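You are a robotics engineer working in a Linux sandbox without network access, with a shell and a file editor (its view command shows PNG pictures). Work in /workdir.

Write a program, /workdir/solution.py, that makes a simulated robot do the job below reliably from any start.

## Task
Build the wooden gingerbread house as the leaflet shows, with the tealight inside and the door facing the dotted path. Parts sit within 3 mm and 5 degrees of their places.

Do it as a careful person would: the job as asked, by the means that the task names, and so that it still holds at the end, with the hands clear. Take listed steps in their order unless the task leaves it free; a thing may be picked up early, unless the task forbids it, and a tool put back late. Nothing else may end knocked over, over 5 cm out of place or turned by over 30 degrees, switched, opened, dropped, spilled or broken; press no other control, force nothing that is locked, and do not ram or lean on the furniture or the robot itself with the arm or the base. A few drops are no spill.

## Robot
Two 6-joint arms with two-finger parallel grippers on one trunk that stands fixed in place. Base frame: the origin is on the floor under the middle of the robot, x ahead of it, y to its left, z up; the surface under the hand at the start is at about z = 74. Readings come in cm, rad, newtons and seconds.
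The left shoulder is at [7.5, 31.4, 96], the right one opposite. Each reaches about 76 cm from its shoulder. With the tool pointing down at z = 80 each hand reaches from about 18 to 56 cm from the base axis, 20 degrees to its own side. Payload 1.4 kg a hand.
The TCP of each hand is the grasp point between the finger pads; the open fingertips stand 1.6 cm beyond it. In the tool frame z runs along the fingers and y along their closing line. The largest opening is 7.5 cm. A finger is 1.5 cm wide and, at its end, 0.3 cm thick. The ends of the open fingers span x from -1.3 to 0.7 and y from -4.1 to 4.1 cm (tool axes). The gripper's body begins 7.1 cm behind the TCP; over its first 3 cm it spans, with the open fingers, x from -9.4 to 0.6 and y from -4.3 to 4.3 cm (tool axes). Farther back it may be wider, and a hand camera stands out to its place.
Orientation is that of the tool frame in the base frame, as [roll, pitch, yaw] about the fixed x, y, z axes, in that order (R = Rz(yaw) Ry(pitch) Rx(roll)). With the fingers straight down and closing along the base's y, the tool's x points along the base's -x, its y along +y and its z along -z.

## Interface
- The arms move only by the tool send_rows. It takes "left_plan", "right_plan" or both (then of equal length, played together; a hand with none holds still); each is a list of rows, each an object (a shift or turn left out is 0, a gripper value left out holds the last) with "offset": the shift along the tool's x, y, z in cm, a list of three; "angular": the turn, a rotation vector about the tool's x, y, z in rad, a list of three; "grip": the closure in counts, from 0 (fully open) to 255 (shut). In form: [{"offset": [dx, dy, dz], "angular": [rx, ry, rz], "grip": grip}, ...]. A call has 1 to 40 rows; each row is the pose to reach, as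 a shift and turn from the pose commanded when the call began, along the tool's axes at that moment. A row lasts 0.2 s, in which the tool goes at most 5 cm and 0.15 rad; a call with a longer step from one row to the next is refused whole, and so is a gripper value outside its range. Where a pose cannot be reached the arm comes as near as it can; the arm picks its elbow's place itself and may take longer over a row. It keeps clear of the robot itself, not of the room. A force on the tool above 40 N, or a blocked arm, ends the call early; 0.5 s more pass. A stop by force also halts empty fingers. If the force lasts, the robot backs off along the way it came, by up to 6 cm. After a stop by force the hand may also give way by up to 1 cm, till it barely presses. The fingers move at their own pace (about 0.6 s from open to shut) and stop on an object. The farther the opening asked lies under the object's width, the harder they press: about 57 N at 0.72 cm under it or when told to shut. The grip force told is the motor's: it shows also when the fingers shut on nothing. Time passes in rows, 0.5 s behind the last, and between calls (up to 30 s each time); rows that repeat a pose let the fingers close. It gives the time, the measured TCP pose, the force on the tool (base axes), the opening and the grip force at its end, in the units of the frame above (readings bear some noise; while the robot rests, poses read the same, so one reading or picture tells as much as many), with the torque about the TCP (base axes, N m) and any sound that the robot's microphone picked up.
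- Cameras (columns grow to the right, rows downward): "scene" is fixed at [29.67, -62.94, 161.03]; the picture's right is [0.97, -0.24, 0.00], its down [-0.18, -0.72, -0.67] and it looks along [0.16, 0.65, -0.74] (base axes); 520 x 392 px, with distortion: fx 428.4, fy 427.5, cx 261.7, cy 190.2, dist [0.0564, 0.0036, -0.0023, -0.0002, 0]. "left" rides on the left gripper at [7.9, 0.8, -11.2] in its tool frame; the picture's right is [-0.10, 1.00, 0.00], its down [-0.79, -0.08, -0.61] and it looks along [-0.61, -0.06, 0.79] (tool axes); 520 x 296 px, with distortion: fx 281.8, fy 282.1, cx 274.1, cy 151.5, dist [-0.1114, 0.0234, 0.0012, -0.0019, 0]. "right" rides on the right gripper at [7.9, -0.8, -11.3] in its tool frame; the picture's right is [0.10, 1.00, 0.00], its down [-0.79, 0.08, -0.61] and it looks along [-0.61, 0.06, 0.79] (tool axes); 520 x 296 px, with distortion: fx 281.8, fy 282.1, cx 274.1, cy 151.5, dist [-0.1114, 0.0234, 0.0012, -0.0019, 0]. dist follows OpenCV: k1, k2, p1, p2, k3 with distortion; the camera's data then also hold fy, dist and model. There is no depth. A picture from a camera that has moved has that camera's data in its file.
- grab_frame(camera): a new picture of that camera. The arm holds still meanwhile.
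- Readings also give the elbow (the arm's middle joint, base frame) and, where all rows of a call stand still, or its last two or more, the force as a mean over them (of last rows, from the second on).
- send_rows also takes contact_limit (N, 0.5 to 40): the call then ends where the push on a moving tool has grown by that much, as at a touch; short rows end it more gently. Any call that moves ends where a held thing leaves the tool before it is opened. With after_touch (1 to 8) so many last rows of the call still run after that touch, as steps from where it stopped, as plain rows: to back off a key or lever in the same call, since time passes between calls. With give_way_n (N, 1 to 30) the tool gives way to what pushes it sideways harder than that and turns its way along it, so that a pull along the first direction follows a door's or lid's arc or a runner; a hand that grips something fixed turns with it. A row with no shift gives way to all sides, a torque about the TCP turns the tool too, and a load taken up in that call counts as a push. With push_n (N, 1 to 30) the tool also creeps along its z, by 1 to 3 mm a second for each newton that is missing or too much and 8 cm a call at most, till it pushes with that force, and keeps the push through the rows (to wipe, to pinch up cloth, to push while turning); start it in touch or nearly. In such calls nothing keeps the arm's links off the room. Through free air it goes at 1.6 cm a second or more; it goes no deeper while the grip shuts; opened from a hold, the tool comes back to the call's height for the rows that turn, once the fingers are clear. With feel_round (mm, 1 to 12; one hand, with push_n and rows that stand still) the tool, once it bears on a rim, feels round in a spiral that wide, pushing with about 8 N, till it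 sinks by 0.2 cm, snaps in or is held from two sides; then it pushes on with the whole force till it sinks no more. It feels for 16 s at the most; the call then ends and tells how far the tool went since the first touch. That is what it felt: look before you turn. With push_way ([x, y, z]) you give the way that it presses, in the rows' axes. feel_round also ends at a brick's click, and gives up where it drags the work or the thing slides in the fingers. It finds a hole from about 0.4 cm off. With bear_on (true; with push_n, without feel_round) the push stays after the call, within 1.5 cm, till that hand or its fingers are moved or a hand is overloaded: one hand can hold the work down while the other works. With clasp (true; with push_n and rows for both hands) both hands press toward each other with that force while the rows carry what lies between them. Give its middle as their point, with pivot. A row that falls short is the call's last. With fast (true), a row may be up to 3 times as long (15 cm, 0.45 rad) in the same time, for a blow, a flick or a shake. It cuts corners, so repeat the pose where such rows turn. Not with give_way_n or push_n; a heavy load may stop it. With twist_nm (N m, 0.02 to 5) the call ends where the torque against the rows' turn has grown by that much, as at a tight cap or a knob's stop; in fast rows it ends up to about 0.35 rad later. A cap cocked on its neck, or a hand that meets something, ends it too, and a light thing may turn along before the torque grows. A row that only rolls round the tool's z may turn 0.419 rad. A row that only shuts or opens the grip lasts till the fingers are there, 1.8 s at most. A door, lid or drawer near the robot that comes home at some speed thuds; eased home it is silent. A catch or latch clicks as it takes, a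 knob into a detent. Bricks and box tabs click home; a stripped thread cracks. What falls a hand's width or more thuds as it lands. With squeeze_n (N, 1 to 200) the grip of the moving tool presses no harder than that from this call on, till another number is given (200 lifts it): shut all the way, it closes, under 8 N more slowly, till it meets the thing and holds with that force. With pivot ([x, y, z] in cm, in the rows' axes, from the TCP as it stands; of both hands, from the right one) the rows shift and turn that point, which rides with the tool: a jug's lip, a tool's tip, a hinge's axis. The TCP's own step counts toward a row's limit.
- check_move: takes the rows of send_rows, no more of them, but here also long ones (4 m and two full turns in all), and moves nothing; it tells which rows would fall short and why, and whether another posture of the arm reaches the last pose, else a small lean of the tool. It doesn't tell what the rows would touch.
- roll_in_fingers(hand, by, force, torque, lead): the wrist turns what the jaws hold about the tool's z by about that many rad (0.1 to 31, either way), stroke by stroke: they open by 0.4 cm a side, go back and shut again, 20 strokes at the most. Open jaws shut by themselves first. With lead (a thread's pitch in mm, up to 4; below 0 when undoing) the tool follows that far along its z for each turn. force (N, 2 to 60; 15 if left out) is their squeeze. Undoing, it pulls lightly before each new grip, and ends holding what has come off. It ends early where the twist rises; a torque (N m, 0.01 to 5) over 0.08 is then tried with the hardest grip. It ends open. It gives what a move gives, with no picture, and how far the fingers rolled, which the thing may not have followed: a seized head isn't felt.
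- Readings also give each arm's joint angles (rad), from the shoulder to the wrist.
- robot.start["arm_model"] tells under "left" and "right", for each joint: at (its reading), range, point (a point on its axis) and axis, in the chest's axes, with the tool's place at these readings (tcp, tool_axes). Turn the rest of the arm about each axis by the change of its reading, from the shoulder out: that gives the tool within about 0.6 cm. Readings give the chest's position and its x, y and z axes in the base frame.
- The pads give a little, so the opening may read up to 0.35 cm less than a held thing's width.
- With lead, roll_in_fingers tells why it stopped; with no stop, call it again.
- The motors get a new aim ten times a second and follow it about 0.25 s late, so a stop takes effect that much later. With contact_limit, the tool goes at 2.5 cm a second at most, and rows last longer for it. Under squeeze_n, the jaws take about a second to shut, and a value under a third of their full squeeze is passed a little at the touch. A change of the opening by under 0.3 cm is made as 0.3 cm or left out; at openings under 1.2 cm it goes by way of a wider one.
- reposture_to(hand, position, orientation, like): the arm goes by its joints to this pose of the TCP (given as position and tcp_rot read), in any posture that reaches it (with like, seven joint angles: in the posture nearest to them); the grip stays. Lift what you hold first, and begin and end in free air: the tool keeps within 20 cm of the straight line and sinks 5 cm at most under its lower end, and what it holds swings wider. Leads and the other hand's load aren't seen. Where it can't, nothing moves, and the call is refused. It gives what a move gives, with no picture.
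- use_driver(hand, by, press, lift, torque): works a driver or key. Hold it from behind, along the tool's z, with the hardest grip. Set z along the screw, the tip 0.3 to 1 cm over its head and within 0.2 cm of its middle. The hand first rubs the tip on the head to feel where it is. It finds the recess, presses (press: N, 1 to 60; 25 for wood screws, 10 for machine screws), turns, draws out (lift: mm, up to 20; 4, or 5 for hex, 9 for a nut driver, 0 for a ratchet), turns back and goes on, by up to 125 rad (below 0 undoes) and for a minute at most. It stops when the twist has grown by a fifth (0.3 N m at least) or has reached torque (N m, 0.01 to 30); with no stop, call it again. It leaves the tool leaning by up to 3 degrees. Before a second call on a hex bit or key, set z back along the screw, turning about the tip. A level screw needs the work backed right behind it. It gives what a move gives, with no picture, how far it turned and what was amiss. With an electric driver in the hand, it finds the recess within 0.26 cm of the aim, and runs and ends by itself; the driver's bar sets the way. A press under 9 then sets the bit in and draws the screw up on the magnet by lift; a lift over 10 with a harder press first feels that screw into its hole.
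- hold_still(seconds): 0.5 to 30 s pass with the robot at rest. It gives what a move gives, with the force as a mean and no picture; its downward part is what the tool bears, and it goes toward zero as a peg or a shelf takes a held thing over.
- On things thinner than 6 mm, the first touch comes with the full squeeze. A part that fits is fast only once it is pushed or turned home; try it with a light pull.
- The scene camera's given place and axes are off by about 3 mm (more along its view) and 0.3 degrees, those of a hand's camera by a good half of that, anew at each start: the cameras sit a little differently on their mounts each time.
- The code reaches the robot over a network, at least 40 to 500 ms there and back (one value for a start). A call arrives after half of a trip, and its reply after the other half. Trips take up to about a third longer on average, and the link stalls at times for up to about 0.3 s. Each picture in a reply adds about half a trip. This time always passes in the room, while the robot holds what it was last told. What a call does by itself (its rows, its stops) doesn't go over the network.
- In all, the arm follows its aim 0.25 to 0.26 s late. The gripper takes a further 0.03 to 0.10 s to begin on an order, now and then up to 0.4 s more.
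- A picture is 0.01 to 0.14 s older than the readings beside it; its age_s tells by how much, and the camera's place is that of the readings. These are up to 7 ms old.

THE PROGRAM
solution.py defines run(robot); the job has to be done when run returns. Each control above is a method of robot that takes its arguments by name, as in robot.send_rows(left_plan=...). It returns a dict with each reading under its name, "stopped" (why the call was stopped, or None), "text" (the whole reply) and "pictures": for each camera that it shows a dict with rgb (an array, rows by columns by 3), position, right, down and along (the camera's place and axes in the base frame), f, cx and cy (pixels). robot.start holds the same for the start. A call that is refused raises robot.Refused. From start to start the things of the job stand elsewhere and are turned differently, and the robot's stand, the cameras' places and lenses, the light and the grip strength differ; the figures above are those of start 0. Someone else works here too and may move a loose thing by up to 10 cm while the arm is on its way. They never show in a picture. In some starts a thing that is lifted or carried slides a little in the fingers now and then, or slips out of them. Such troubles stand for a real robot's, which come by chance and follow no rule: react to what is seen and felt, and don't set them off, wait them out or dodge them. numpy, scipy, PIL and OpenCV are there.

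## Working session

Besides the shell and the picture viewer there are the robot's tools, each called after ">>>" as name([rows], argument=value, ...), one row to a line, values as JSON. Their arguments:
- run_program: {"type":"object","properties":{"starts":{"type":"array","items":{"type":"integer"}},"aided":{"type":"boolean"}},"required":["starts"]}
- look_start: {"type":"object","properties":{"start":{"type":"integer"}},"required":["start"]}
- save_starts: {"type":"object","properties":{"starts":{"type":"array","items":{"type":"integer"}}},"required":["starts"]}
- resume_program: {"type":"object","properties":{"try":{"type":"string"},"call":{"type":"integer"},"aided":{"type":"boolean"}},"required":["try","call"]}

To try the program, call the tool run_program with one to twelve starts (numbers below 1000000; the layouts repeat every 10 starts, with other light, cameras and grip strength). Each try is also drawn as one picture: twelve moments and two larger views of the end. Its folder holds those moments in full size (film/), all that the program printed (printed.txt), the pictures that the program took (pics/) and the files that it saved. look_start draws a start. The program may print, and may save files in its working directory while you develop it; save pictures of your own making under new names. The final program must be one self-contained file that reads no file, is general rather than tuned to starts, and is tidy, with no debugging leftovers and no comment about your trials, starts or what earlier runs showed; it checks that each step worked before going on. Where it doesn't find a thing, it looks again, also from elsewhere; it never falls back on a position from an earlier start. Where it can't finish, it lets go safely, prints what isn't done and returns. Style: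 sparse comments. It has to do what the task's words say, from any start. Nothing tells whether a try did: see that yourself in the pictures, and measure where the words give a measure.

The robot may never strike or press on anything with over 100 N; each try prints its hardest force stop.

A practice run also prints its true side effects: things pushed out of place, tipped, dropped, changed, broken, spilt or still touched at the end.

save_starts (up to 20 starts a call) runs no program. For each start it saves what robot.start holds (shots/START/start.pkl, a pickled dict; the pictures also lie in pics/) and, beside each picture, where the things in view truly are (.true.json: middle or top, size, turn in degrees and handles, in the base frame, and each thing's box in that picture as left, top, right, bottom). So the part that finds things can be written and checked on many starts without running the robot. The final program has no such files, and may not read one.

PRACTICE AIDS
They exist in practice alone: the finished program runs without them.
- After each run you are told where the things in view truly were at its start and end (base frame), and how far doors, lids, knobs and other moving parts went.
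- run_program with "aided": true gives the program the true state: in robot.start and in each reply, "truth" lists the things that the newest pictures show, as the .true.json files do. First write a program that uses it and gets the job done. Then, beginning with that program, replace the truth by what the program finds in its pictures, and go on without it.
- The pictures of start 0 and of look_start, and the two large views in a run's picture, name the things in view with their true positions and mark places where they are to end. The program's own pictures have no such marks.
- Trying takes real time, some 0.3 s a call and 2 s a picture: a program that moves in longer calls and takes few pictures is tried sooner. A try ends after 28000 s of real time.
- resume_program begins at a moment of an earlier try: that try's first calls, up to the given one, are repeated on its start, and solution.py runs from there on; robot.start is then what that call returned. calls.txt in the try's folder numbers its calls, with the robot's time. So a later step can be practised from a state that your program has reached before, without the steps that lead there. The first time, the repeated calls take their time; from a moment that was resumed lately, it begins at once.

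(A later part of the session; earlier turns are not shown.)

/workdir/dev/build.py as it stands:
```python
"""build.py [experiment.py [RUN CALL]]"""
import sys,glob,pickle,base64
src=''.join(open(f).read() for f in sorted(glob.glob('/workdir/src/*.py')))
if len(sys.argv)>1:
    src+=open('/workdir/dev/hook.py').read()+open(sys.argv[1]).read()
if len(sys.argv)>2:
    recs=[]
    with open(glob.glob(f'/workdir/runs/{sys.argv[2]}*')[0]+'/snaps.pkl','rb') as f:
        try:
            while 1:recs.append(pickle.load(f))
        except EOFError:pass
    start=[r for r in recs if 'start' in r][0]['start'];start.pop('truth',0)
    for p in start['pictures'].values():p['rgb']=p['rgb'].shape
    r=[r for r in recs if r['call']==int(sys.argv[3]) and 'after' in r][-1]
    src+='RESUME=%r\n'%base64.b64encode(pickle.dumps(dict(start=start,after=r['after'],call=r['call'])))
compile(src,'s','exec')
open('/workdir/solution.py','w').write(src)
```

```bash
cd /workdir && cat src/g_plan.py src/h_find.py src/i_see.py
```

```text
# ---------------------------------------------------------------- planning grips and ways

TABLE = 74.
ROUND = ('tealight', 'chimney', 'fir', 'lamp post')
WALLS = ('side wall', 'window gable', 'door gable')
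RIDGE = FLOOR + APEX + .15
# The leaflet's order: part, its place on the base, and how deep it goes down along its own z.
STEPS = [('tealight', shift(z=FLOOR), .55),
         *(('side wall', shift(side * HALF_WIDTH, 0, FLOOR) @ spin(EZ, 90), 6) for side in SIDES),
         ('window gable', shift(0, HALF_LENGTH, FLOOR), 6), ('door gable', shift(0, -HALF_LENGTH, FLOOR), 6),
         *(('roof panel', shift(z=FLOOR + APEX) @ spin(EZ, yaw) @ spin(EY, SLOPE) @ shift(4.58), 1.1)
           for yaw in (0, 180)),
         ('ridge bar', shift(z=RIDGE), 1.55), ('chimney', shift(z=RIDGE + 1.05), 1.4),
         ('lamp post', shift(*LAMP_PEG, FLOOR), 1.25), *(('fir', shift(*at, FLOOR), 1.25) for at in FIR_PEGS)]
# Where the fingertips end on each part, and how wide it is there.
PINCH = {'tealight': (.75, 3.75), 'side wall': (3.8, .6), 'window gable': (10.7, .58), 'door gable': (10.7, .58),
         'roof panel': (.8, 1.85), 'ridge bar': (1.25, .96), 'chimney': (1.3, 2.58), 'fir': (1.2, 3.2),
         'lamp post': (.55, 2.2)}
BACK_OFF, NO_MARGIN = 3.5, -.3


def opening(name):
    return PINCH[name][1] + 1.6


def period(name):
    """The least turn about its z, in degrees, that leaves a part as it was."""
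    return 15 if name in ROUND else 360 if name == 'roof panel' else 180


class Grips:
    """The ways to hold a part. Those of one family differ only by a symmetry of the part."""

    def __init__(self, name):
        low = PINCH[name][0]
        pitches, yaws, places, tips = range(0, 56, 5), range(0, 360, 15), [0], [0]
        if name == 'side wall':
            pitches, yaws, places, tips = range(10, 61, 5), (90, 270), (-1.5, 0, 1.5), range(-8, 9, 2)
        elif name in WALLS:
            pitches, yaws = range(0, 76, 3), (90, 270)
        options = list(itertools.product(pitches, yaws, places, tips))
        families = [(pitch, yaw % period(name), place) for pitch, yaw, place, tip in options]
        self.family = np.unique(families, axis=0, return_inverse=True)[1].ravel()
        held, taken, cost = [], [], []
        for pitch, yaw, place, tip in options:
            height = low + .25 * np.cos(pitch * DEG) + .4 * np.sin(pitch * DEG)
            held.append(spin(EZ, yaw - 90 * (name == 'side wall')) @ shift(place, 0, height)
                        @ aimed(0, pitch) @ shift(-.15, 0, -1.35))
            # A wall can lean a little in its slot, to meet a hand that is at the end of its reach.
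            taken.append(spin(EX, tip) @ held[-1])
            cost.append(.002 * pitch + .05 * abs(place) + .04 * abs(tip))
        self.held, self.taken, self.cost = np.array(held), np.array(taken), np.array(cost)

    def pair(self, first, second):
        """The best grip of the first scores with the best of its family among the second."""
        total = np.minimum(first[:, None], second) + .1 * (first[:, None] + second) - self.cost[:, None]
        total[(self.family[:, None] != self.family) | (np.minimum(first[:, None], second) < 0)] = -np.inf
        return total.max(), self.taken[total.max(1).argmax()]


def pinched(name, T):
    """A part's pose in the hand, once the fingers have centred and squared it."""
    across = T[:3, :3] @ T[1, :3].round() if name in WALLS else unit(EY - T[1, 2] * T[:3, 2])
    point = apply(T, (0, 0, PINCH[name][0] + .5))
    return shift(*point * (1, 0, 1)) @ pose(turn(np.cross(across, EY))) @ shift(*-point) @ T


def filling(solids):
    """Points all through the boxes round these solids."""
    grids = [itertools.product(*(np.linspace(a, b, int(b - a) + 2)
                                 for a, b in zip(solid.corners.min(0), solid.corners.max(0)))) for solid in solids]
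    return np.array(list(itertools.chain(*grids)))


def clearances(centres, radii, bodies, enough=2.5):
    """How far each ball stays from the table and the bodies."""
    shape = centres.shape[:-1]
    centres, radii = centres.reshape(-1, 3), np.broadcast_to(radii, shape).ravel()
    room = np.minimum(centres[:, 2] - TABLE - radii, enough)

    def around(corners, points, reach):
        low, high = corners.min(0), corners.max(0)
        return (abs(points - (low + high) / 2) - (high - low) / 2).max(1) < reach

    for body in bodies:
        near = np.flatnonzero(around(body.corners(), centres, radii + body.margin + enough))
        local, size = apply(inv(body.T), centres[near]), radii[near] + body.margin
        for solid in body.solids if len(near) else ():
            close = around(solid.corners, local, size + room[near])
            room[near[close]] = np.minimum(room[near[close]], solid.distance(local[close]) - size[close])
    return room.reshape(shape)


def roominess(arm, q, width, bodies):
    """Clearance as a share of what is wanted: little at the fingertips, more toward the wrist."""
    centres, radii = arm.balls(q, width, laden=False)
    tips = apply(inv(arm.T), arm.balls(arm.q, width, laden=False)[0]) - (0, 0, 1.6)
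    wanted = np.minimum(.2 + .08 * np.hypot(tips[:, 0], tips[:, 2]), 1.6)
    return (clearances(centres, radii, bodies) / wanted).min(-1)


def grip_scores(arm, name, tools, lift, bodies):
    """Rates tool poses at a part, with the way in and the lift; below zero the margins are used up."""
    raised = tools.copy()
    raised[:, :3, 3] += lift
    q = arm.joints_for(np.array([tools, tools @ shift(z=-BACK_OFF / 2), tools @ shift(z=-BACK_OFF), raised]))
    score = np.minimum(arm.ease(q).min(0) / .15, 1)
    fine = score > NO_MARGIN
    if fine.any() and bodies:
        least = np.minimum(score[fine], roominess(arm, q[:, fine], opening(name), bodies).min(0) + NO_MARGIN)
        score[fine] = least + .1 * score[fine] * (least > 0)
    return score


def tucked(arm, swing):
    """The readings of an arm that is drawn in and up."""
    return arm.post(swing, 27, 102, 5)


def route(arm, goal, bodies, wanted=2.):
    """The shortest clear way to these readings through some likely stops, or None."""
    ends = np.array([arm.q, goal])
    balls, radii = arm.balls(ends, arm.width)
    tight = clearances(balls, radii, bodies)

    def clear(path):
        centres = arm.balls(path, arm.width)[0]
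        # Near both ends the way need be no wider than they are.
        beyond = np.maximum(norm(centres - balls[:, None], axis=-1) - 4, 0)
        allowed = (np.minimum(.7 * tight, tight)[:, None] - .1 + .2 * beyond).min(0)
        return (clearances(centres, radii, bodies) >= np.minimum(allowed, wanted)).all(-1)

    stops = []
    for q in ends:
        T, swing = arm.pose_at(q), heading(arm.linkage.frames(q)[1][0])
        near = [shift(*apply(spin(EZ, swing), (ahead, 0, rise))) @ T for rise in (4, 9, 15, 22) for ahead in (0, -8, 4)]
        stops += [*arm.joints_for(np.array(near + [T @ shift(z=-6)])), tucked(arm, arm.outward * swing)]
        stops += list(q + chance.normal(size=(12, 6)) * .2)
    stops = np.array(stops)[arm.ease(np.array(stops)) > -.02]
    stops = np.vstack([ends, stops[clear(stops)]])
    tips = arm.pose_at(stops)[:, :3, 3]
    costs = norm(tips[:, None] - tips, axis=2) + 10 * norm(stops[:, None] - stops, axis=2) + 4

    @functools.cache
    def passable(a, b):
        return clear(np.linspace(stops[a], stops[b], int(costs[a, b] / 2))).all()

    for _ in range(400):
        way, onward = [0], dijkstra(costs, indices=1, return_predecessors=True)[1]
        while way[-1] != 1:
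            if onward[way[-1]] < 0:
                return None
            way.append(onward[way[-1]])
        blocked = next((leg for leg in zip(way, way[1:]) if not passable(*leg)), None)
        if blocked is None:
            return list(stops[way[1:]])
        costs[blocked] = costs[blocked[::-1]] = 0
    return None


# ---------------------------------------------------------------- finding things

SIGHT = pose(np.transpose([EY, EZ, EX]))
WORKPLACE = (24, -48), (80, 58)


def on_table(spots):
    """Poses from rows of x, y and heading."""
    T = np.tile(np.eye(4), (len(spots), 1, 1))
    T[:, :3, :3], T[:, :2, 3], T[:, 2, 3] = about(EZ, spots[:, 2]), spots[:, :2], TABLE
    return T


def spot_of(T):
    return np.array([[*T[:2, 3], heading(T) * DEG]])


class Backdrop:
    """A picture's colours, measured against the cloth, and where no known body shows in it."""

    def __init__(self, view, bodies):
        self.view, self.camera = view, view.T
        owner = draw(view.lens, view.T, [(body.solids, body.T) for body in bodies])[2][::Lens.FINE, ::Lens.FINE]
        free = cv2.erode(np.float32(owner < 0), np.ones((5, 5)), borderValue=0)
        table = np.mgrid[30:66:2, -40:50:2, TABLE:TABLE + 1].reshape(3, -1).T
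        seen = sampled(np.dstack([view.rgb, free]), view.pixels(table)[None])[0]
        cloth = np.median(seen[seen[:, 3] > .5, :3], 0) if (seen[:, 3] > .5).sum() > 20 else CLOTH
        self.layers = np.dstack([shades(cv2.GaussianBlur(view.rgb, (0, 0), .7) * np.float32(CLOTH) / cloth), free])


def shades(rgb):
    return (np.log(rgb + 25) @ np.array([[.3, 1.1, .5], [.3, -1.1, .5], [.3, 0, -1]])).astype(np.float32)


class Search:
    """Looks for a group of shapes by the colours at points on them and on the cloth around."""

    LENS = Lens(dict(rgb=np.empty((64, 64)), f=160, fy=160, cx=31.5, cy=31.5, dist=np.zeros(5)))

    def __init__(self, pieces, is_round=False):
        corners = np.vstack([apply(T, solid.corners) for solids, T in pieces for solid in solids])
        self.pieces, self.is_round, self.middle = pieces, is_round, (corners.min(0) + corners.max(0)) / 2
        self.radius = norm(corners - self.middle, axis=1).max()
        self.pattern = functools.cache(self.pattern)

    def pattern(self, azimuth, slope):
        halo = .45 + .06 * self.radius
        far = 5.2 * (self.radius + halo)
        camera = shift(*self.middle) @ spin(EZ, azimuth) @ spin(EY, slope) @ shift(-far) @ SIGHT
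        colour, depth, owner = draw(self.LENS, camera, self.pieces)
        scale = 320 / far
        near = cv2.erode(depth, cv2.getStructuringElement(cv2.MORPH_ELLIPSE, (2 * int(halo * scale) + 1,) * 2))
        colour = shades(cv2.GaussianBlur(colour, (0, 0), .15 * scale))
        telling = (norm(colour - cv2.GaussianBlur(colour, (0, 0), scale), axis=2) + .08) * (near < 1e3)
        some = np.random.default_rng(0).choice(telling.size, 500, p=telling.ravel() / telling.sum(dtype=float))
        points = self.LENS.grid.reshape(3, -1).T[some] * np.where(owner < 0, near, depth).ravel()[some, None]
        return apply(camera, points), colour.reshape(-1, 3)[some]

    def compare(self, backdrop, spots, count=500):
        poses = on_table(spots)
        way = poses[:, :3, :3] @ self.middle + poses[:, :3, 3] - backdrop.camera[:3, 3]
        azimuth = np.arctan2(way[:, 1], way[:, 0])
        if self.is_round:
            poses[:, :3, :3] = about(EZ, azimuth)
        azimuth = 0 * azimuth if self.is_round else azimuth - spots[:, 2]
        slope = np.arcsin(-way[:, 2] / norm(way, axis=1))
        kinds = (np.round(azimuth / DEG / 20) % 18 * 10 + np.round(slope / DEG / 12)).astype(int)
        poses, results = (inv(backdrop.camera) @ poses).astype(np.float32), np.zeros((2, len(spots)))
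        for kind in np.unique(kinds):
            points, wanted = (part[:count] for part in self.pattern(kind // 10 * 20, kind % 10 * 12))
            for mine in np.array_split(np.flatnonzero(kinds == kind), (kinds == kind).sum() // 20000 + 1):
                seen = points.astype(np.float32) @ poses[mine, :3, :3].swapaxes(1, 2) + poses[mine, None, :3, 3]
                seen = sampled(backdrop.layers, backdrop.view.lens.pixels(seen))
                results[:, mine] = agreement(seen[..., :3], wanted, seen[..., 3:])
        return results

    def scores(self, backdrop, spots, count=500):
        alike, shown = self.compare(backdrop, spots, count)
        return alike * np.interp(shown, (.3, .55, 1), (0, .9, 1))

    def best(self, backdrop, region, most=3):
        """The likeliest poses on the table within the region's corners, each with its score."""
        step = np.array([.5, .5, 7]) if self.is_round else np.array([1, 1, min(1.6 / self.radius, .25)])
        spots = np.mgrid[region[0][0]:region[1][0]:step[0], region[0][1]:region[1][1]:step[1],
                         0:2 * np.pi:step[2]].reshape(3, -1).T
        middles = backdrop.view.pixels(np.c_[spots[:, :2], np.full(len(spots), TABLE + self.middle[2])])
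        spots = spots[(abs(middles / backdrop.view.lens.size[::-1] - .5) < .5).all(1)]
        if not len(spots):
            return []
        spots = spots[np.argsort(-self.scores(backdrop, spots, 40))[:2500]]
        spots, found, rng = spots[np.argsort(-self.scores(backdrop, spots, 200))], [], np.random.default_rng(0)
        while len(spots) and len(found) < 2 * most + 2:
            spot = spots[0]
            spots = spots[(norm(spots[:, :2] - spot[:2], axis=1) > 2) | (np.cos(spots[:, 2] - spot[2]) < .8)]
            for size in (.6, .3, .12):
                tries = np.vstack([spot, spot + size * step * rng.normal(size=(60, 3))])
                scores = self.scores(backdrop, tries)
                spot = tries[scores.argmax()]
            found.append((scores.max(), on_table(spot[None])[0]))
        return sorted(found, key=lambda pair: -pair[0])[:most]


def agreement(seen, wanted, free):
    """How alike in pattern and contrast the free samples are, and what share of them is free."""
    total = free.sum(1, keepdims=True) + 1e-3
    a, b = (colours - (colours * free).sum(1, keepdims=True) / total for colours in (seen, wanted))
    ab, aa, bb = ((x * y * free).sum((1, 2)) + 1e-6 for x, y in ((a, b), (a, a), (b, b)))
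    return ab / (aa * bb) ** .25 / np.sqrt((aa + bb) / 2), total[:, 0, 0] / free.shape[1]


# ---------------------------------------------------------------- keeping track of the kit

KIT = ['base', 'holder', 'roof panel', 'roof panel', 'tealight', 'lamp post', 'fir', 'fir', 'ridge bar', 'chimney']
SLOTS = [('side wall', -5.8, -2.4), ('side wall', 5.8, -2.4), ('door gable', -5.8, 2.4), ('window gable', 5.8, 2.4)]
# How far a piece may be from where it is expected, in cm and degrees along its own axes.
ON_TABLE, IN_HOLDER = np.array([(.15, .15, .002, .01, .01, 1), (.3, .06, .02, 3, .3, 1)])
IN_HAND, IN_PLACE = np.array([(.1, .1, .1, 1, 1, 1), (.1, .1, .08, 1.2, 1.2, 1)])
SLIP = (.5, .03, .5, .7, 7, .7)


class Thing(Body):
    """A piece of the kit: on the table, in the holder, in a hand or on the base."""

    def __init__(self, name):
        self.name, self.frame, self.depth, self.origin = name, Frame(np.eye(4)), 0, None
        super().__init__(SHAPES[name], self.frame)
        self.put(None, ON_TABLE)

    def put(self, under, play, home=None):
        self.frame.T = self.T if under is None else inv(under.T) @ self.T
        self.chain = (self.frame,) if under is None else (under, self.frame)
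        self.play, self.home = play * [1, 1, 1, 1, 1, .01 if self.name in ROUND else 1], home

    def lay(self, play):
        self.put(None, play)
        self.frame.T = on_table(spot_of(self.T))[0]


def share(things):
    return sum(thing.matched for thing in things) / max(sum(thing.edges for thing in things), 1)


class Room:
    """Where the arms and the pieces are, as the pictures tell."""

    def __init__(self, robot):
        self.robot, self.built, self.minded = robot, [], None
        self.arms = {side: Arm(robot, side) for side in ('left', 'right')}
        self.things = [Thing(name) for name in KIT]
        self.lost, (self.base, self.holder) = list(self.things), self.things[:2]
        for name, x, y in SLOTS:
            wall = Thing(name)
            wall.frame.T = wall.origin = shift(x, y, .8)
            wall.put(self.holder.frame, IN_HOLDER, wall.origin)
            self.things.append(wall)

    def all(self, *names):
        return [thing for thing in self.things if thing.name in names]

    def riders(self, *carriers):
        return [thing for thing in self.things if any(carrier.frame in thing.chain for carrier in carriers)]

    def other(self, arm):
        return next(other for other in self.arms.values() if other is not arm)

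    def fixed(self, *left_out):
        shelf = Body([SHELF], Frame(np.eye(4)), tracked=False, margin=1.5)
        return [thing for thing in self.things if thing not in left_out] + [shelf]

    def bodies(self, *left_out):
        arms = [body for arm in self.arms.values() for body in arm.bodies()]
        return self.fixed(*self.riders(*self.lost, *left_out)) + arms

    def view(self, arm):
        """A picture, taken once the hand has come to rest."""
        for _ in range(4):
            picture = self.robot.grab_frame(camera=arm.side)['pictures'][arm.side]
            if within(arm.reading @ arm.mount.prior, camera_pose(picture), (.14, .14, .14, .35, .35, .35)):
                break
            arm.read(self.robot.hold_still(seconds=.5))
        return View(picture, arm.tool, arm.mount)

    def look(self, *arms):
        """Updates all poses from new pictures; a change that spoils the plan is trouble."""
        before = {thing: thing.T for thing in self.things if len(thing.chain) == 1 and thing not in self.lost}
        self.study([self.view(arm) for arm in arms])
        for thing, T in before.items() if self.minded else ():
            if norm(gap(thing.T, T)[:3]) > 1.5 or thing in self.lost and self.minded in self.riders(thing):
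                raise Trouble(f'the {thing.name} has moved')

    def study(self, views):
        for thing in self.things:
            thing.frame.loosen(thing.play, thing.home)
        for arm in self.arms.values():
            arm.expect()
        for view in views:
            if np.trace(view.chain[0].cover[:3, :3]) > .25 ** 2:
                hunt([view], self.bodies(), view.chain[0])
        fit(views, self.bodies())
        for arm in self.arms.values():
            if arm.held:
                self.follow_slip(views, arm.held)
        self.lost += [thing for thing in self.things if thing not in self.lost and self.gone(views, thing)]
        for thing in [thing for thing in self.things if thing in self.lost]:
            if self.seek(views, thing):
                self.lost.remove(thing)
        self.sort_gables(views)
        for arm in self.arms.values():
            arm.learn()

    def backup(self):
        """Returns a call that undoes all changes of pose from now on."""
        items = self.things + [thing.frame for thing in self.things] + [arm.tool for arm in self.arms.values()]
        saved = [(item, dict(vars(item))) for item in items]
        return lambda: [vars(item).update(values) for item, values in saved]

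    def follow_slip(self, views, part):
        undo, before, back = self.backup(), part.matched, inv(part.frame.T)
        carry = np.kron(np.eye(2), back[:3, :3])
        carry[:3, 3:] = skew(back[:3, 3]) @ back[:3, :3]
        part.frame.loosen(carry @ np.diag(sizes(SLIP) ** 2) @ carry.T)
        hunt(views, self.bodies(), part.frame)
        if not within(part.frame.prior, part.frame.T, 1.5 * IN_HAND):
            part.frame.loosen(2 * part.play)
            fit(views, self.bodies())
        if part.matched < 1.1 * before + 10:
            undo()

    def sort_gables(self, views):
        pair = self.all(*WALLS[1:])
        edges, before = sum(gable.edges for gable in pair), share(pair)
        if all(gable in self.riders(self.holder) for gable in pair) and edges > 150 and before < .8:
            undo = self.backup()
            for gable, slot in zip(pair, [gable.origin for gable in pair[::-1]]):
                gable.origin = gable.home = gable.frame.T = slot
                gable.frame.loosen(gable.play)
            fit(views, self.bodies())
            if share(pair) < before + .12:
                undo()

    def search(self, thing):
        return Search([(rider.solids, inv(thing.T) @ rider.T) for rider in self.riders(thing)], thing.name in ROUND)

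    def gone(self, views, thing):
        """Whether a thing on the table is plainly missing from its place."""
        group = self.riders(thing)
        edges = sum(rider.edges for rider in group)
        if len(thing.chain) > 1 or edges < 25 or share(group) > .7:
            return False
        search = self.search(thing)
        alike, shown = np.hstack([search.compare(Backdrop(view, self.bodies(thing)), spot_of(thing.T))
                                  for view in views])
        if (shown > .55).any() and alike[shown > .55].max() < .6:
            return True
        return edges > 50 and share(group) < .3

    def seek(self, views, thing):
        """Searches the pictures for a lost thing; a likely place has to stand a fit."""
        search, group, undo, found = self.search(thing), self.riders(thing), self.backup(), []
        for view in views:
            for score, T in search.best(Backdrop(view, self.bodies()), WORKPLACE):
                if score > (.42 if thing is self.base else .6):
                    thing.frame.T = T
                    thing.frame.loosen(thing.play * [10, 10, 1, 1, 1, 5])
                    fit(views, self.bodies() + group, ((10, 6), (5, 3), (3, 2)))
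                    score = search.scores(Backdrop(view, self.bodies()), spot_of(thing.T))[0]
                    if score > .6 and score + share(group) / 2 > .97:
                        found.append((score + share(group), self.backup()))
                    undo()
        if found:
            max(found, key=lambda pair: pair[0])[1]()
        return bool(found)
```

```bash
cd /workdir && cat src/c_models.py src/d_fit.py
```

```text
# ---------------------------------------------------------------- the kit and the hand
# Each shape stands on z = 0. The house's origin lies under the ring, with y toward its back.

CLOTH, SNOW, ICING, DARK = (84, 102, 105), (190, 178, 160), (200, 190, 172), (52, 50, 48)
RED, GREEN, YELLOW, BROWN, WOOD = (130, 25, 24), (35, 68, 41), (200, 153, 48), (126, 74, 38), (155, 118, 70)
FLOOR, HALF_WIDTH, HALF_LENGTH, APEX, SLOPE = 1.6, 4.5, 5., 10.6, 40
FIR_PEGS, LAMP_PEG = [(7.1, -9.9), (-7.1, -9.9)], (-3, -11)
SIDES = (1, -1)


def stroke(x, z, a, b, r):
    (ax, az), (dx, dz) = a, np.subtract(b, a)
    t = np.clip(((x - ax) * dx + (z - az) * dz) / (dx * dx + dz * dz), 0, 1)
    return np.hypot(x - ax - t * dx, z - az - t * dz) < r


def disc(height, r, dye):
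    return lambda x, y, z: np.hypot(x, z - height) < r, dye


def bands(heights, half, dye):
    return lambda x, y, z: (abs(z[:, None] - heights) < half).any(1), dye


def windows(cx, cz, hx, hz, frame):
    def panes(x, y, z):
        u, v = abs(abs(x) - cx), abs(z - cz)
        return (np.minimum(u, v) > .075) & (u < hx - frame) & (v < hz - frame)

    return [(lambda x, y, z: (abs(abs(x) - cx) < hx) & (abs(z - cz) < hz), ICING), (panes, YELLOW)]


def beads(first, count, r, dye):
    return lambda x, y, z: np.hypot(abs(abs(x[:, None]) - first - 1.61 * np.arange(count)).min(1), z - .745) < r, dye


def plate(outline, **more):
    return Block([(x, y, z) for x, z in outline for y in (-.3, .3)], BROWN, **more)


def post(sx, sy):
    def stripes(x, y, z):
        end, side = sy * y > 5.93, sx * x > 5.42
        u = np.where(end, -sy * (x - sx * 4.765), sx * (y - sy * 5.265))
        return (end | side) & (abs(u) < .6) & (abs(z - 4.365) < 2.715) & ((z - .626 * u - .34) % 1.104 < .52)

    def upright(x, y, **more):
        return box(np.multiply(x, sx), np.multiply(y, sy), (FLOOR, 7.6), SNOW, **more)

    return [upright((4.1, 5.43), (4.6, 5.94), paint=[(stripes, RED)]), upright((3.6, 4.1), (5.4, 5.93)),
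            upright((4.9, 5.42), (4.1, 4.6)), upright((3.6, 4.1), (4.1, 4.6))]


def base_shape():
    def dots(cx, cy):
        return lambda x, y, z: np.hypot(x - cx, abs(y - cy) - 1.6) < .63

    slab = [(sx * (7.5 + r * np.cos(a)), sy * (7.75 + r * np.sin(a)) - 2.75, z)
            for sx in SIDES for sy in SIDES for a in np.linspace(0, np.pi / 2, 5)
            for r, z in ((2.28, 0), (2.52, .25), (2.52, FLOOR - .16), (2.36, FLOOR))]
    return [Block(slab, SNOW, [(dots(.4, -8.4), RED), (dots(-.4, -10), GREEN)]),
            Turned(FLOOR, 2.15, 2.34, 2.34, RED, hole=(lambda x, y: np.hypot(x, y) < 2, (92, 18, 17))),
            *(Turned(FLOOR, 2.85, .39, .39, (175, 135, 80), at=at) for at in (*FIR_PEGS, LAMP_PEG)),
            *(solid for sx in SIDES for sy in SIDES for solid in post(sx, sy))]


def gable_shape(paint):
    def tab(half, length):
        return [(side * u, 0, v) for side in SIDES
                for u, v in ((half, -.2), (half, length - .3), (.58 * half, length))]

    icing = (lambda x, y, z: stroke(abs(x), z, (0, 9.68), (3.22, 7), .14), ICING)
    tabs = [apply(shift(z=APEX), tab(.29, 1.7))]
    tabs += [apply(shift(z=APEX) @ spin(EY, side * SLOPE) @ shift(side * 2.88), tab(.475, 1.1)) for side in SIDES]
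    return [plate([(-4.05, 0), (4.05, 0), (4.05, 7.2), (0, APEX), (-4.05, 7.2)], paint=[icing] + paint),
            *(plate(points[:, ::2]) for points in tabs)]


def snowflake(x, y, z):
    spot = z - 7 + 1j * x
    spot = abs(spot) * np.exp(1j * abs((np.angle(spot) + np.pi / 6) % (np.pi / 3) - np.pi / 6))
    return stroke(spot.real, spot.imag, (0, 0), (.97, 0), .07) | stroke(spot.real, spot.imag, (.55, 0), (.8, .25), .07)


def arch(r, dye):
    return lambda x, y, z: (np.hypot(x, np.maximum(z - 3.35, 0)) < r) & (z > .3), dye


def scallops(x, y, z):
    u = np.where(x > 1.4, x - 1.71, x + .1)
    return (z > .59) & ((u > -.05) & (abs(np.hypot(u, y % 1.725 - .8625) - .8625) < .1) | (x > 3.33))


DOOR = [disc(7, .82, ICING), disc(7, .56, YELLOW), arch(1.45, ICING), arch(1.15, RED),
        disc(3.27, .74, (60, 60, 35)), disc(3.27, .35, RED)]
KNOB, FLAME = (50, 110, 55), (205, 140, 50)
SHAPES = {
    'base': base_shape(),
    'holder': [box((-11.2, 11.2), (-4.2, 4.2), (0, .8), (70, 50, 25)),
               *(box((-11.2, 11.2), y, (0, 2.2), WOOD) for y in ((-4.22, -2.85), (-1.97, 1.97), (2.85, 4.22)))],
    'tealight': [Turned(0, 1.7, 1.87, 1.88, (180, 160, 118)), Turned(1.7, 2.22, .31, .4, FLAME),
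                 Turned(2.22, 3.6, .4, .03, FLAME, belly=.25)],
    'side wall': [plate([(side * x, z) for side in SIDES for x, z in ((4.35, 0), (4.54, .25), (4.54, 6.2))],
                        paint=windows(1.77, 3.26, 1.11, 1.39, .26) + [beads(0, 3, .27, ICING), beads(.8, 2, .2, RED)])],
    'window gable': gable_shape(windows(0, 3.37, 1.71, 1.52, .24) + [(snowflake, ICING)]),
    'door gable': gable_shape(DOOR) + [box((-1.57, 1.57), (-.6, .6), (5.05, 5.33), ICING)],
    'roof panel': [box((-4.1, 4.1), (-6.9, 6.9), (0, .6), BROWN, paint=[(scallops, ICING)],
                       hole=(lambda x, y: (abs(x + 1.7) < .565) & (abs(abs(y) - 5) < .35), (40, 26, 18))),
                   Turned(.6, 1.6, .94, .91, KNOB), Turned(1.6, 2.4, .91, 0, KNOB, belly=.78)],
    'ridge bar': [box((-1.2, 1.2), (-6.6, 6.6), (0, 1.05), SNOW,
                      hole=(lambda x, y: np.hypot(x, abs(y) - 5) < .45, (90, 78, 55))),
                  Turned(1.05, 2.35, .48, .48, SNOW), Turned(2.35, 2.5, .48, .36, SNOW),
                  *(Turned(1.05, 1.33, .36, 0, RED, at=(0, y), belly=.29) for y in (-3.4, -2.1, 2.1, 3.4))],
    'chimney': [Turned(0, 2.58, 1.09, 1.09, RED, paint=[bands((.63, 1.33, 2.03), .1, (185, 150, 135))]),
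                Turned(2.58, 2.95, 1.27, 1.29, SNOW), Turned(2.95, 3.3, 1.29, .48, SNOW, belly=1.04)],
    'fir': [Turned(0, 1.73, 1.12, 1.05, (50, 32, 20)), Turned(1.73, 3.21, 1.6, .77, GREEN),
            Turned(3.21, 4.65, 1.3, .52, GREEN), Turned(4.65, 6.2, .9, .03, GREEN)],
    'lamp post': [Turned(0, 1.6, 1.07, 1.07, (105, 20, 24)), Turned(1.6, 2.05, 1.11, .61, SNOW),
                  Turned(2.05, 5, .61, .61, SNOW, paint=[bands((2.5, 3.3, 4.1), .135, RED)]),
                  ball(5.33, .87, YELLOW)],
}


def finger_shape(side):
    sections = [(1.6, -.65, .55, 0, .29, .29), (-1.03, -2.87, .53, .06, .77, .6), (-4.6, -6.15, .56, .55, 2.23, 1.5)]
    rings = [[(back, side * inner, z), (front, side * inner, z), (front, side * outer, z), (back, side * heel, z)]
             for z, back, front, inner, outer, heel in sections]
    return [Block(rings[0] + rings[1], DARK), Block(rings[1] + rings[2], DARK)]


FINGERS = [finger_shape(side) for side in SIDES]
WRIST = [box((-9.4, .7), (-4.3, 4.3), (-10, -6), DARK), Turned(-20, -10, 2.9, 2.9, DARK, at=(-4.4, 0)),
         box((-2, 10), (-2.3, 2.3), (-14, -9.8), DARK)]
KNUCKLES = [[box((-9.4, .6), (0, side * 2.3), (-7.1, -4.6), DARK)] for side in SIDES]
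SHELF = Block(list(itertools.product((-15, 16.5), (-43, 43), (84, 91.5))), DARK)


def hand_balls(width, lens):
    """Centres and radii of balls that fill the hand, in the tool's axes."""
    balls = [(x, y, -8.5, 1.6) for x in np.linspace(-8, -.8, 4) for y in np.linspace(-2.9, 2.9, 4)]
    balls += [(-4.4, 0, -12, 3.1), (-4.4, 0, -16.6, 3.6), (1.5, 0, -12.5, 1.2), (4.5, 0, -12.5, 1.2)]
    balls += [(*apply(lens, (0, 0, -1.2)), 1.9)]
    for side in SIDES:
        balls += [(x, side * (width / 2 + 1.15), -5.8, 1.3) for x in np.linspace(-8.2, -.6, 5)]
        for z in (1.44, 1.05, .55, -.1, -.8, -1.6, -2.4, -3.2, -4):
            back, inner, outer = (np.interp(z, (-4.6, -1.03, 1.6), column)
                                  for column in ((-6.15, -2.87, -.65), (.55, .06, 0), (2.23, .77, .29)))
            r = (outer - inner) / 2
            count = int((.55 - back - 2 * r) / max(1.8 * r, .5)) + 2
            balls += [(x, side * (width / 2 + inner + r), z, r) for x in np.linspace(back + r, .55 - r, count)]
    return np.array(balls)


# ---------------------------------------------------------------- fitting shapes to pictures

OPPONENT = np.float32([[.5, 1.1, .6], [.5, -1.1, .6], [.5, 0, -1.2]]) / np.float32(SNOW)[:, None]
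PROFILE = np.arange(-3, 3.1, .5)
# An edge as drawn, or with a shadow on one of its sides.
SHADOWS = np.float32([1 + 0 * PROFILE, .75 + .25 * np.tanh(PROFILE), .75 - .25 * np.tanh(PROFILE)])


class Frame:
    """A pose that may be known only roughly."""

    def __init__(self, T, spread=None):
        self.T = T
        self.loosen(spread)

    def loosen(self, spread, prior=None):
        """Spread is in the frame's own axes: six sizes in cm and degrees, a covariance, or none."""
        if np.ndim(spread) == 1:
            spread = np.diag(sizes(spread) ** 2)
        self.prior = self.T if prior is None else prior
        self.cover, self.stiff = spread, None if spread is None else np.linalg.inv(spread)

    def step(self, by):
        self.T = self.T @ nudged(np.eye(4), by)

    def moved(self):
        return offset(self.prior, self.T)


def placed(chain):
    T = np.eye(4)
    for frame in chain:
        T = T @ frame.T
    return T


class Body:
    """Solids at the end of a chain of frames; one that isn't tracked only hides others."""

    def __init__(self, solids, *chain, tracked=True, margin=0):
        self.solids, self.chain, self.tracked, self.margin = solids, chain, tracked, margin
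        self.edges = self.matched = 0

    @property
    def T(self):
        return placed(self.chain)

    @property
    def share(self):
        return self.matched / max(self.edges, 1)

    def corners(self):
        return apply(self.T, np.vstack([solid.corners for solid in self.solids]))


class View:
    def __init__(self, picture, *chain):
        self.picture, self.lens, self.chain = picture, Lens.of(picture), chain
        self.rgb = picture['rgb'].astype(np.float32)
        self.tones = self.rgb @ OPPONENT

    @property
    def T(self):
        return placed(self.chain)

    def pixels(self, points):
        return self.lens.pixels(apply(inv(self.T), points))


def sampled(image, spots):
    spots = spots.astype(np.float32)
    return cv2.remap(image, spots[..., 0], spots[..., 1], cv2.INTER_LINEAR, borderMode=cv2.BORDER_REPLICATE)


class Edges:
    """The colour edges that the tracked bodies should show in a view, each with its profile."""

    def __init__(self, view, bodies, most=350):
        self.view, self.bodies, fine, camera = view, bodies, Lens.FINE, view.T
        corners = np.vstack([body.corners() for body in bodies if body.tracked])
        window = y0, y1, x0, x1 = view.lens.window(apply(inv(camera), corners), 16)
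        self.owner = np.zeros(0, int)
        if min(y1 - y0, x1 - x0) < 24:
            return
        drawn = draw(view.lens, camera, [(body.solids, body.T) for body in bodies], window)
        colour, depth, owner = (layer[y0:y1, x0:x1] for layer in drawn)
        tones = cv2.transform(colour, OPPONENT.T)
        soft = cv2.GaussianBlur(tones, (0, 0), .9 * fine)

        size = np.ones((1, 3), np.float32)
        steps = [cv2.transform(cv2.absdiff(tones[:-1, :-1], other), size) > .42
                 for other in (tones[1:, :-1], tones[:-1, 1:])]
        row, col = np.nonzero((steps[0] | steps[1])[7:-7, 7:-7])
        row, col = row + 7, col + 7
        down = steps[0][row, col]
        nearer = depth[row + down, col + ~down] < depth[row, col]
        front = row + (down & nearer), col + (~down & nearer)
        tracked = np.array([body.tracked for body in bodies] + [False])
        cells = (row // 4 * 1000 + col // 4) * len(tracked) + owner[front]
        keep = np.random.default_rng(0).permutation(np.unique(cells, return_index=True)[1])
        keep = keep[tracked[owner[front][keep]]]
        keep = np.concatenate([keep[owner[front][keep] == n][:most] for n in range(len(bodies))])
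        if not len(keep):
            return
        spot = np.c_[col + ~down / 2, row + down / 2][keep]
        far, owner = depth[front][keep], owner[front][keep]

        around = spot[:, None] + np.array(list(itertools.product((-2, 0, 2), repeat=2)))
        gx, gy = (sampled(soft, around + e) - sampled(soft, around - e) for e in np.eye(2))
        a, b = (gx * gx - gy * gy).sum((1, 2)), 2 * (gx * gy).sum((1, 2))
        angle = np.arctan2(b, a) / 2
        normal = np.c_[np.cos(angle), np.sin(angle)]
        profiles = sampled(soft, spot[:, None] + fine * PROFILE[:, None] * normal[:, None])[:, None] * SHADOWS[..., None]
        level = profiles[..., 0].mean(2)
        profiles -= profiles.mean(2, keepdims=True)
        strength = norm(profiles, axis=(2, 3)) + 1e-3
        good = (np.hypot(a, b) > .7 * (gx * gx + gy * gy).sum((1, 2))) & (strength[:, 0] > .3)
        if not good.any():
            return
        self.owner, self.normal, self.strength = owner[good], normal[good], strength[good, 0]
        self.profiles, self.contrast = (profiles / strength[..., None, None])[good], (strength / level)[good]
        self.spot = (spot[good] + (x0, y0) + .5) / fine - .5
        self.local = apply(camera, view.lens.rays(self.spot) * far[good, None])
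        for n in np.unique(self.owner):
            self.local[self.owner == n] = apply(inv(bodies[n].T), self.local[self.owner == n])

    def points(self):
        poses = np.array([body.T for body in self.bodies])[self.owner]
        return np.einsum('nij,nj->ni', poses[:, :3, :3], self.local) + poses[:, :3, 3]

    def match(self, reach):
        """Looks along each edge's normal, up to reach pixels, for its profile."""
        here = self.view.pixels(self.points())
        moves = np.arange(-reach, reach + .1, .5)
        line = np.arange(PROFILE[0] - reach, PROFILE[-1] + reach + .1, .5)
        strip = sampled(self.view.tones, here[:, None] + line[:, None] * self.normal[:, None])
        pieces = np.lib.stride_tricks.sliding_window_view(strip, len(PROFILE), axis=1)
        sums = pieces.sum(3)
        overlap = np.einsum('nmcp,nkpc->nkm', pieces, self.profiles, optimize=True)
        power = np.einsum('nmcp,nmcp->nm', pieces, pieces) - (sums ** 2).sum(2) / len(PROFILE)
        wanted = np.maximum(self.contrast[..., None] * np.clip(sums[:, None, :, 0] / len(PROFILE), .2, 1), .15)
        alike = overlap / np.sqrt(np.maximum(power, 0)[:, None] + (.15 * wanted) ** 2)
        score = alike * np.clip(2 * overlap / wanted, 0, 1) - .15 * (moves / reach) ** 2 - [[0], [.1], [.1]]
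        index, shadow = np.arange(len(here)), score.max(2).argmax(1)
        alike, score = alike[index, shadow], score[index, shadow]
        best = np.clip(score.argmax(1), 1, len(moves) - 2)
        before, peak, after = (alike[index, best + k] for k in (-1, 0, 1))
        move = moves[best] + .25 * np.clip((after - before) / np.maximum(2 * peak - before - after, 1e-4), -2, 2)
        self.goal = here + move[:, None] * self.normal
        inside = ((self.goal > 2) & (self.goal < np.array(self.view.lens.size[::-1]) - 3)).all(1)
        self.weight = np.clip((score[index, best] - .55) / .3, 0, 1) * np.minimum(self.strength, 1.2) * inside

    def misses(self):
        return ((self.view.pixels(self.points()) - self.goal) * self.normal).sum(1)

    def slopes(self, frames, way=None):
        """How each edge moves in the picture as each frame shifts and turns in its own axes."""
        points, way = self.points(), self.normal if way is None else way
        here = self.view.pixels(points)
        pull = np.stack([((self.view.pixels(points + .01 * e) - here) * way).sum(1) / .01 for e in np.eye(3)], 1)
        J = np.zeros((len(points), len(frames), 6))
        chains = [(self.view.chain, -1, slice(None))]
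        chains += [(self.bodies[n].chain, 1, self.owner == n) for n in np.unique(self.owner)]
        for chain, sign, mine in chains:
            for k, frame in enumerate(chain):
                if frame in frames:
                    T = placed(chain[:k + 1])
                    both = np.c_[pull[mine] @ T[:3, :3], np.cross(points[mine] - T[:3, 3], pull[mine]) @ T[:3, :3]]
                    J[mine, frames.index(frame)] += sign * both
        return J.reshape(len(points), -1)

    def likeness(self, frame, steps, width):
        """Counts, for each of many steps of a frame, the edges that would meet their like in the picture."""
        motion = np.stack([self.slopes([frame], way) for way in np.eye(2)], 1)
        some = np.random.default_rng(0).permutation(np.flatnonzero(motion.any((1, 2))))[:200]
        if not len(some):
            return 0
        spots = self.spot[some] + (steps @ motion[some].reshape(-1, 6).T).reshape(len(steps), -1, 2)
        tones, across = cv2.GaussianBlur(self.view.tones, (0, 0), width / 2), width * self.normal[some]
        seen = sampled(tones, spots + across) - sampled(tones, spots - across)
        wanted = self.profiles[some, 0, -3] - self.profiles[some, 0, 2]
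        wanted /= norm(wanted, axis=1)[:, None] + .1
        return (np.clip((seen * wanted).sum(2) / np.sqrt((seen * seen).sum(2) + .03), 0, 1) ** 2).sum(1)


def edge_sets(views, bodies):
    sets = [Edges(view, bodies) for view in views if any(body.tracked for body in bodies)]
    return [edges for edges in sets if len(edges.owner)]


def hunt(views, bodies, frame, count=2500):
    """Tries many poses of a frame that is too loose for a fit, and keeps the likeliest."""
    sets, rng, steps = edge_sets(views, bodies), np.random.default_rng(0), np.zeros((1, 6))
    scatter = np.linalg.cholesky(np.linalg.inv(frame.stiff)).T
    for size, width in ((1.3, 3.5), (.45, 2.5), (.2, 2), (.08, 1.5)):
        tries = steps[rng.integers(len(steps), size=count)] + size * rng.normal(size=(count, 6)) @ scatter
        steps = np.vstack([steps, tries])
        score = sum(edges.likeness(frame, steps, width) for edges in sets) - .3 * (steps @ frame.stiff * steps).sum(1)
        steps = steps[np.argsort(-score)[:30]]
    frame.step(steps[0])


def fit(views, bodies, rounds=((8, 5), (4, 2.5), (2,))):
    """Moves the loose frames till the bodies' edges lie on those of the pictures."""
    frames = list(dict.fromkeys(f for item in views + bodies for f in item.chain if f.stiff is not None))
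    sets = []
    for reaches in rounds:
        sets = edge_sets(views, bodies)
        for reach in reaches:
            for edges in sets:
                edges.match(reach)
            for scale in (.5 * reach, .25 * reach, .2 * reach):
                settle(frames, sets, scale)
    for n, body in enumerate(bodies):
        body.edges = sum((edges.owner == n).sum() for edges in sets)
        body.matched = sum(((edges.owner == n) & (edges.weight > .1) & (abs(edges.misses()) < 1)).sum()
                           for edges in sets)
    return sets


def settle(frames, sets, scale):
    H, g = np.zeros((6 * len(frames),) * 2), np.zeros(6 * len(frames))
    for k, frame in enumerate(frames):
        mine = slice(6 * k, 6 * k + 6)
        H[mine, mine], g[mine] = frame.stiff, frame.stiff @ frame.moved()
    for edges in sets:
        miss, J = edges.misses(), edges.slopes(frames)
        # Neighbouring edge points err together, so each counts for little.
        weight = edges.weight / (1 + (miss / scale) ** 2) / (1 + scale) ** 2
        H += J.T @ (J * weight[:, None])
        g += J.T @ (miss * weight)
    cover = np.linalg.inv(H)
    for k, (frame, step) in enumerate(zip(frames, (-cover @ g).reshape(-1, 6))):
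        frame.step(step)
        frame.cover = cover[6 * k:6 * k + 6, 6 * k:6 * k + 6]
```

```bash
cd /workdir && cat src/b_render.py && python dev/build.py dev/e0.py && wc solution.py
```

```text
# ---------------------------------------------------------------- drawing known shapes

class Block:
    """The convex hull of some points."""

    def __init__(self, points, colour, paint=(), hole=None):
        hull = ConvexHull(np.array(points, float))
        planes = hull.equations[np.unique(hull.equations.round(4), axis=0, return_index=True)[1]]
        self.corners, self.normals, self.offsets = hull.points[hull.vertices], planes[:, :3], -planes[:, 3]
        self.colour, self.paint, self.hole = colour, paint, hole

    def cast(self, origin, R, rays):
        room = self.offsets - self.normals @ origin
        front = room < 0
        if not front.any():
            return np.zeros(0, int), np.zeros(0), np.zeros((0, 3))
        near = (self.normals @ R / room[:, None]).astype(np.float32)
        entry = near[front] @ rays
        first = entry.min(0)
        hit = np.flatnonzero(first > np.maximum((near[~front] @ rays).max(0), 1e-4))
        return hit, 1 / first[hit], self.normals[front][entry[:, hit].argmin(0)]

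    def distance(self, points):
        return (points @ self.normals.T - self.offsets).max(-1)


class Turned:
    """A cone, cylinder or ball about an upright axis: radius squared = a + b z + c z z."""

    def __init__(self, z0, z1, r0, r1, colour, paint=(), hole=None, at=(0, 0), belly=None):
        heights = [z0, (z0 + z1) / 2, z1]
        radii = np.array([r0, belly or (r0 + r1) / 2, r1])
        self.square, self.span = np.polyfit(heights, radii ** 2, 2), (z0, z1)
        self.centre, r = np.array([*at, 0.]), radii.max()
        self.corners = self.centre + list(itertools.product((-r, r), (-r, r), self.span))
        self.colour, self.paint, self.hole = colour, paint, hole

    def cast(self, origin, R, rays):
        (c, b, a), (z0, z1) = self.square, self.span
        (x, y, z), (dx, dy, dz) = origin - self.centre, R @ rays
        A = dx * dx + dy * dy - c * dz * dz
        B = x * dx + y * dy - (c * z + b / 2) * dz
        with np.errstate(all='ignore'):
            side = (-B - np.sqrt(B * B - A * (x * x + y * y - a - b * z - c * z * z))) / A
            height = z + side * dz
            side[~((height >= z0) & (height <= z1) & (side > 0))] = np.inf
            end = z1 if z > z1 else z0
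            cap = (end - z) / dz
            inside = (x + cap * dx) ** 2 + (y + cap * dy) ** 2 <= a + b * end + c * end * end
            cap[~(inside & (cap > 0) & (not z0 < z < z1))] = np.inf
        hit = np.flatnonzero(np.minimum(side, cap) < np.inf)
        depth, flat = np.minimum(side, cap)[hit], (cap < side)[hit]
        normal = np.c_[x + depth * dx[hit], y + depth * dy[hit], -b / 2 - c * (z + depth * dz[hit])]
        normal[flat] = EZ if z > z1 else -EZ
        return hit, depth, normal / (norm(normal, axis=1)[:, None] + 1e-9)

    def distance(self, points):
        x, y, z = np.moveaxis(points - self.centre, -1, 0)
        level = np.clip(z, *self.span)
        radial = np.hypot(x, y) - np.sqrt(np.maximum(np.polyval(self.square, level), 0))
        return np.maximum(radial, np.maximum(z - self.span[1], self.span[0] - z))


def box(x, y, z, colour, **more):
    return Block(list(itertools.product(x, y, z)), colour, **more)


def ball(z, r, colour, **more):
    return Turned(z - r, z + r, 0, 0, colour, belly=r, **more)


class Lens:
    FINE = 2
    known = {}

    def __init__(self, picture):
        self.size = picture['rgb'].shape[:2]
        self.K = np.array([[picture['f'], 0, picture['cx']], [0, picture['fy'], picture['cy']], [0, 0, 1]])
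        self.dist = np.array(picture['dist'], float)
        # Scattered sample points keep straight edges from snapping to the pixel grid.
        grid = np.mgrid[:self.size[0] * self.FINE, :self.size[1] * self.FINE][::-1]
        spots = (grid + .5 + np.random.default_rng(0).uniform(-.5, .5, grid.shape)) / self.FINE - .5
        self.grid = self.rays(spots.reshape(2, -1).T).T.reshape(3, *grid.shape[1:]).astype(np.float32)

    @classmethod
    def of(cls, picture):
        key = (picture['f'], picture['cx'], picture['cy'], *picture['dist'])
        if key not in cls.known:
            cls.known[key] = cls(picture)
        return cls.known[key]

    def rays(self, pixels):
        flat = cv2.undistortPoints(np.reshape(pixels, (-1, 1, 2)).astype(float), self.K, self.dist)[:, 0]
        return np.c_[flat, np.ones(len(flat))]

    def pixels(self, points):
        depth = np.maximum(points[..., 2], .05)
        x, y = np.clip(points[..., 0] / depth, -1.6, 1.6), np.clip(points[..., 1] / depth, -1.2, 1.2)
        k1, k2, p1, p2 = self.dist[:4]
        r = x * x + y * y
        gain = 1 + k1 * r + k2 * r * r
        u = x * gain + 2 * p1 * x * y + p2 * (r + 2 * x * x)
        v = y * gain + 2 * p2 * x * y + p1 * (r + 2 * y * y)
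        return np.stack([self.K[0, 0] * u + self.K[0, 2], self.K[1, 1] * v + self.K[1, 2]], -1)

    def window(self, points, margin):
        """Rows and columns of the fine grid that hold these points."""
        spots = (self.pixels(points) + .5) * self.FINE
        limit = np.array(self.size[::-1]) * self.FINE
        (x0, y0), (x1, y1) = np.clip([spots.min(0) - margin, spots.max(0) + margin], 0, limit).astype(int)
        return (y0, y1, x0, x1) if points[:, 2].max() > .5 else (0, 0, 0, 0)


def draw(lens, camera, bodies, window=None):
    """Colour, depth and body number on the lens's fine grid; bodies are (solids, pose)."""
    shape = lens.grid.shape[1:]
    colour, depth = np.empty((*shape, 3), np.float32), np.full(shape, 1e3, np.float32)
    colour[:] = CLOTH
    owner = np.full(shape, -1, np.int16)
    top, bottom, left, right = window or (0, shape[0], 0, shape[1])
    for number, (solids, T) in enumerate(bodies):
        eye = inv(T) @ camera
        origin, R = eye[:3, 3], eye[:3, :3]
        for solid in solids:
            y0, y1, x0, x1 = lens.window((solid.corners - origin) @ R, 6)
            y0, y1, x0, x1 = max(y0, top), min(y1, bottom), max(x0, left), min(x1, right)
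            if y1 <= y0 or x1 <= x0:
                continue
            rays = lens.grid[:, y0:y1, x0:x1].reshape(3, -1)
            hit, far, normal = solid.cast(origin, R, rays)
            at = (y0 + hit // (x1 - x0)) * shape[1] + x0 + hit % (x1 - x0)
            seen = far < depth.ravel()[at]
            hit, far, at, shade = hit[seen], far[seen], at[seen], .76 + .24 * (normal @ T[2, :3])[seen]
            tint = np.tile(np.float32(solid.colour), (len(hit), 1))
            if solid.paint or solid.hole:
                way = R @ rays[:, hit]
                spot = (origin[:, None] + way * far).astype(np.float32)
                for covers, dye in solid.paint:
                    tint[covers(*spot)] = dye
                if solid.hole:
                    inside, dye = solid.hole
                    back = np.where(way[2] < 0, solid.corners[:, 2].min(), solid.corners[:, 2].max())
                    mouth = inside(*spot[:2])
                    tint[mouth] = dye
                    keep = ~(mouth & inside(*(spot + way * (back - spot[2]) / way[2])[:2]))
                    far, at, shade, tint = far[keep], at[keep], shade[keep], tint[keep]
            colour.reshape(-1, 3)[at], depth.ravel()[at], owner.ravel()[at] = tint * shade[:, None], far, number
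    return colour, depth, owner
 1897 11597 93607 solution.py
```

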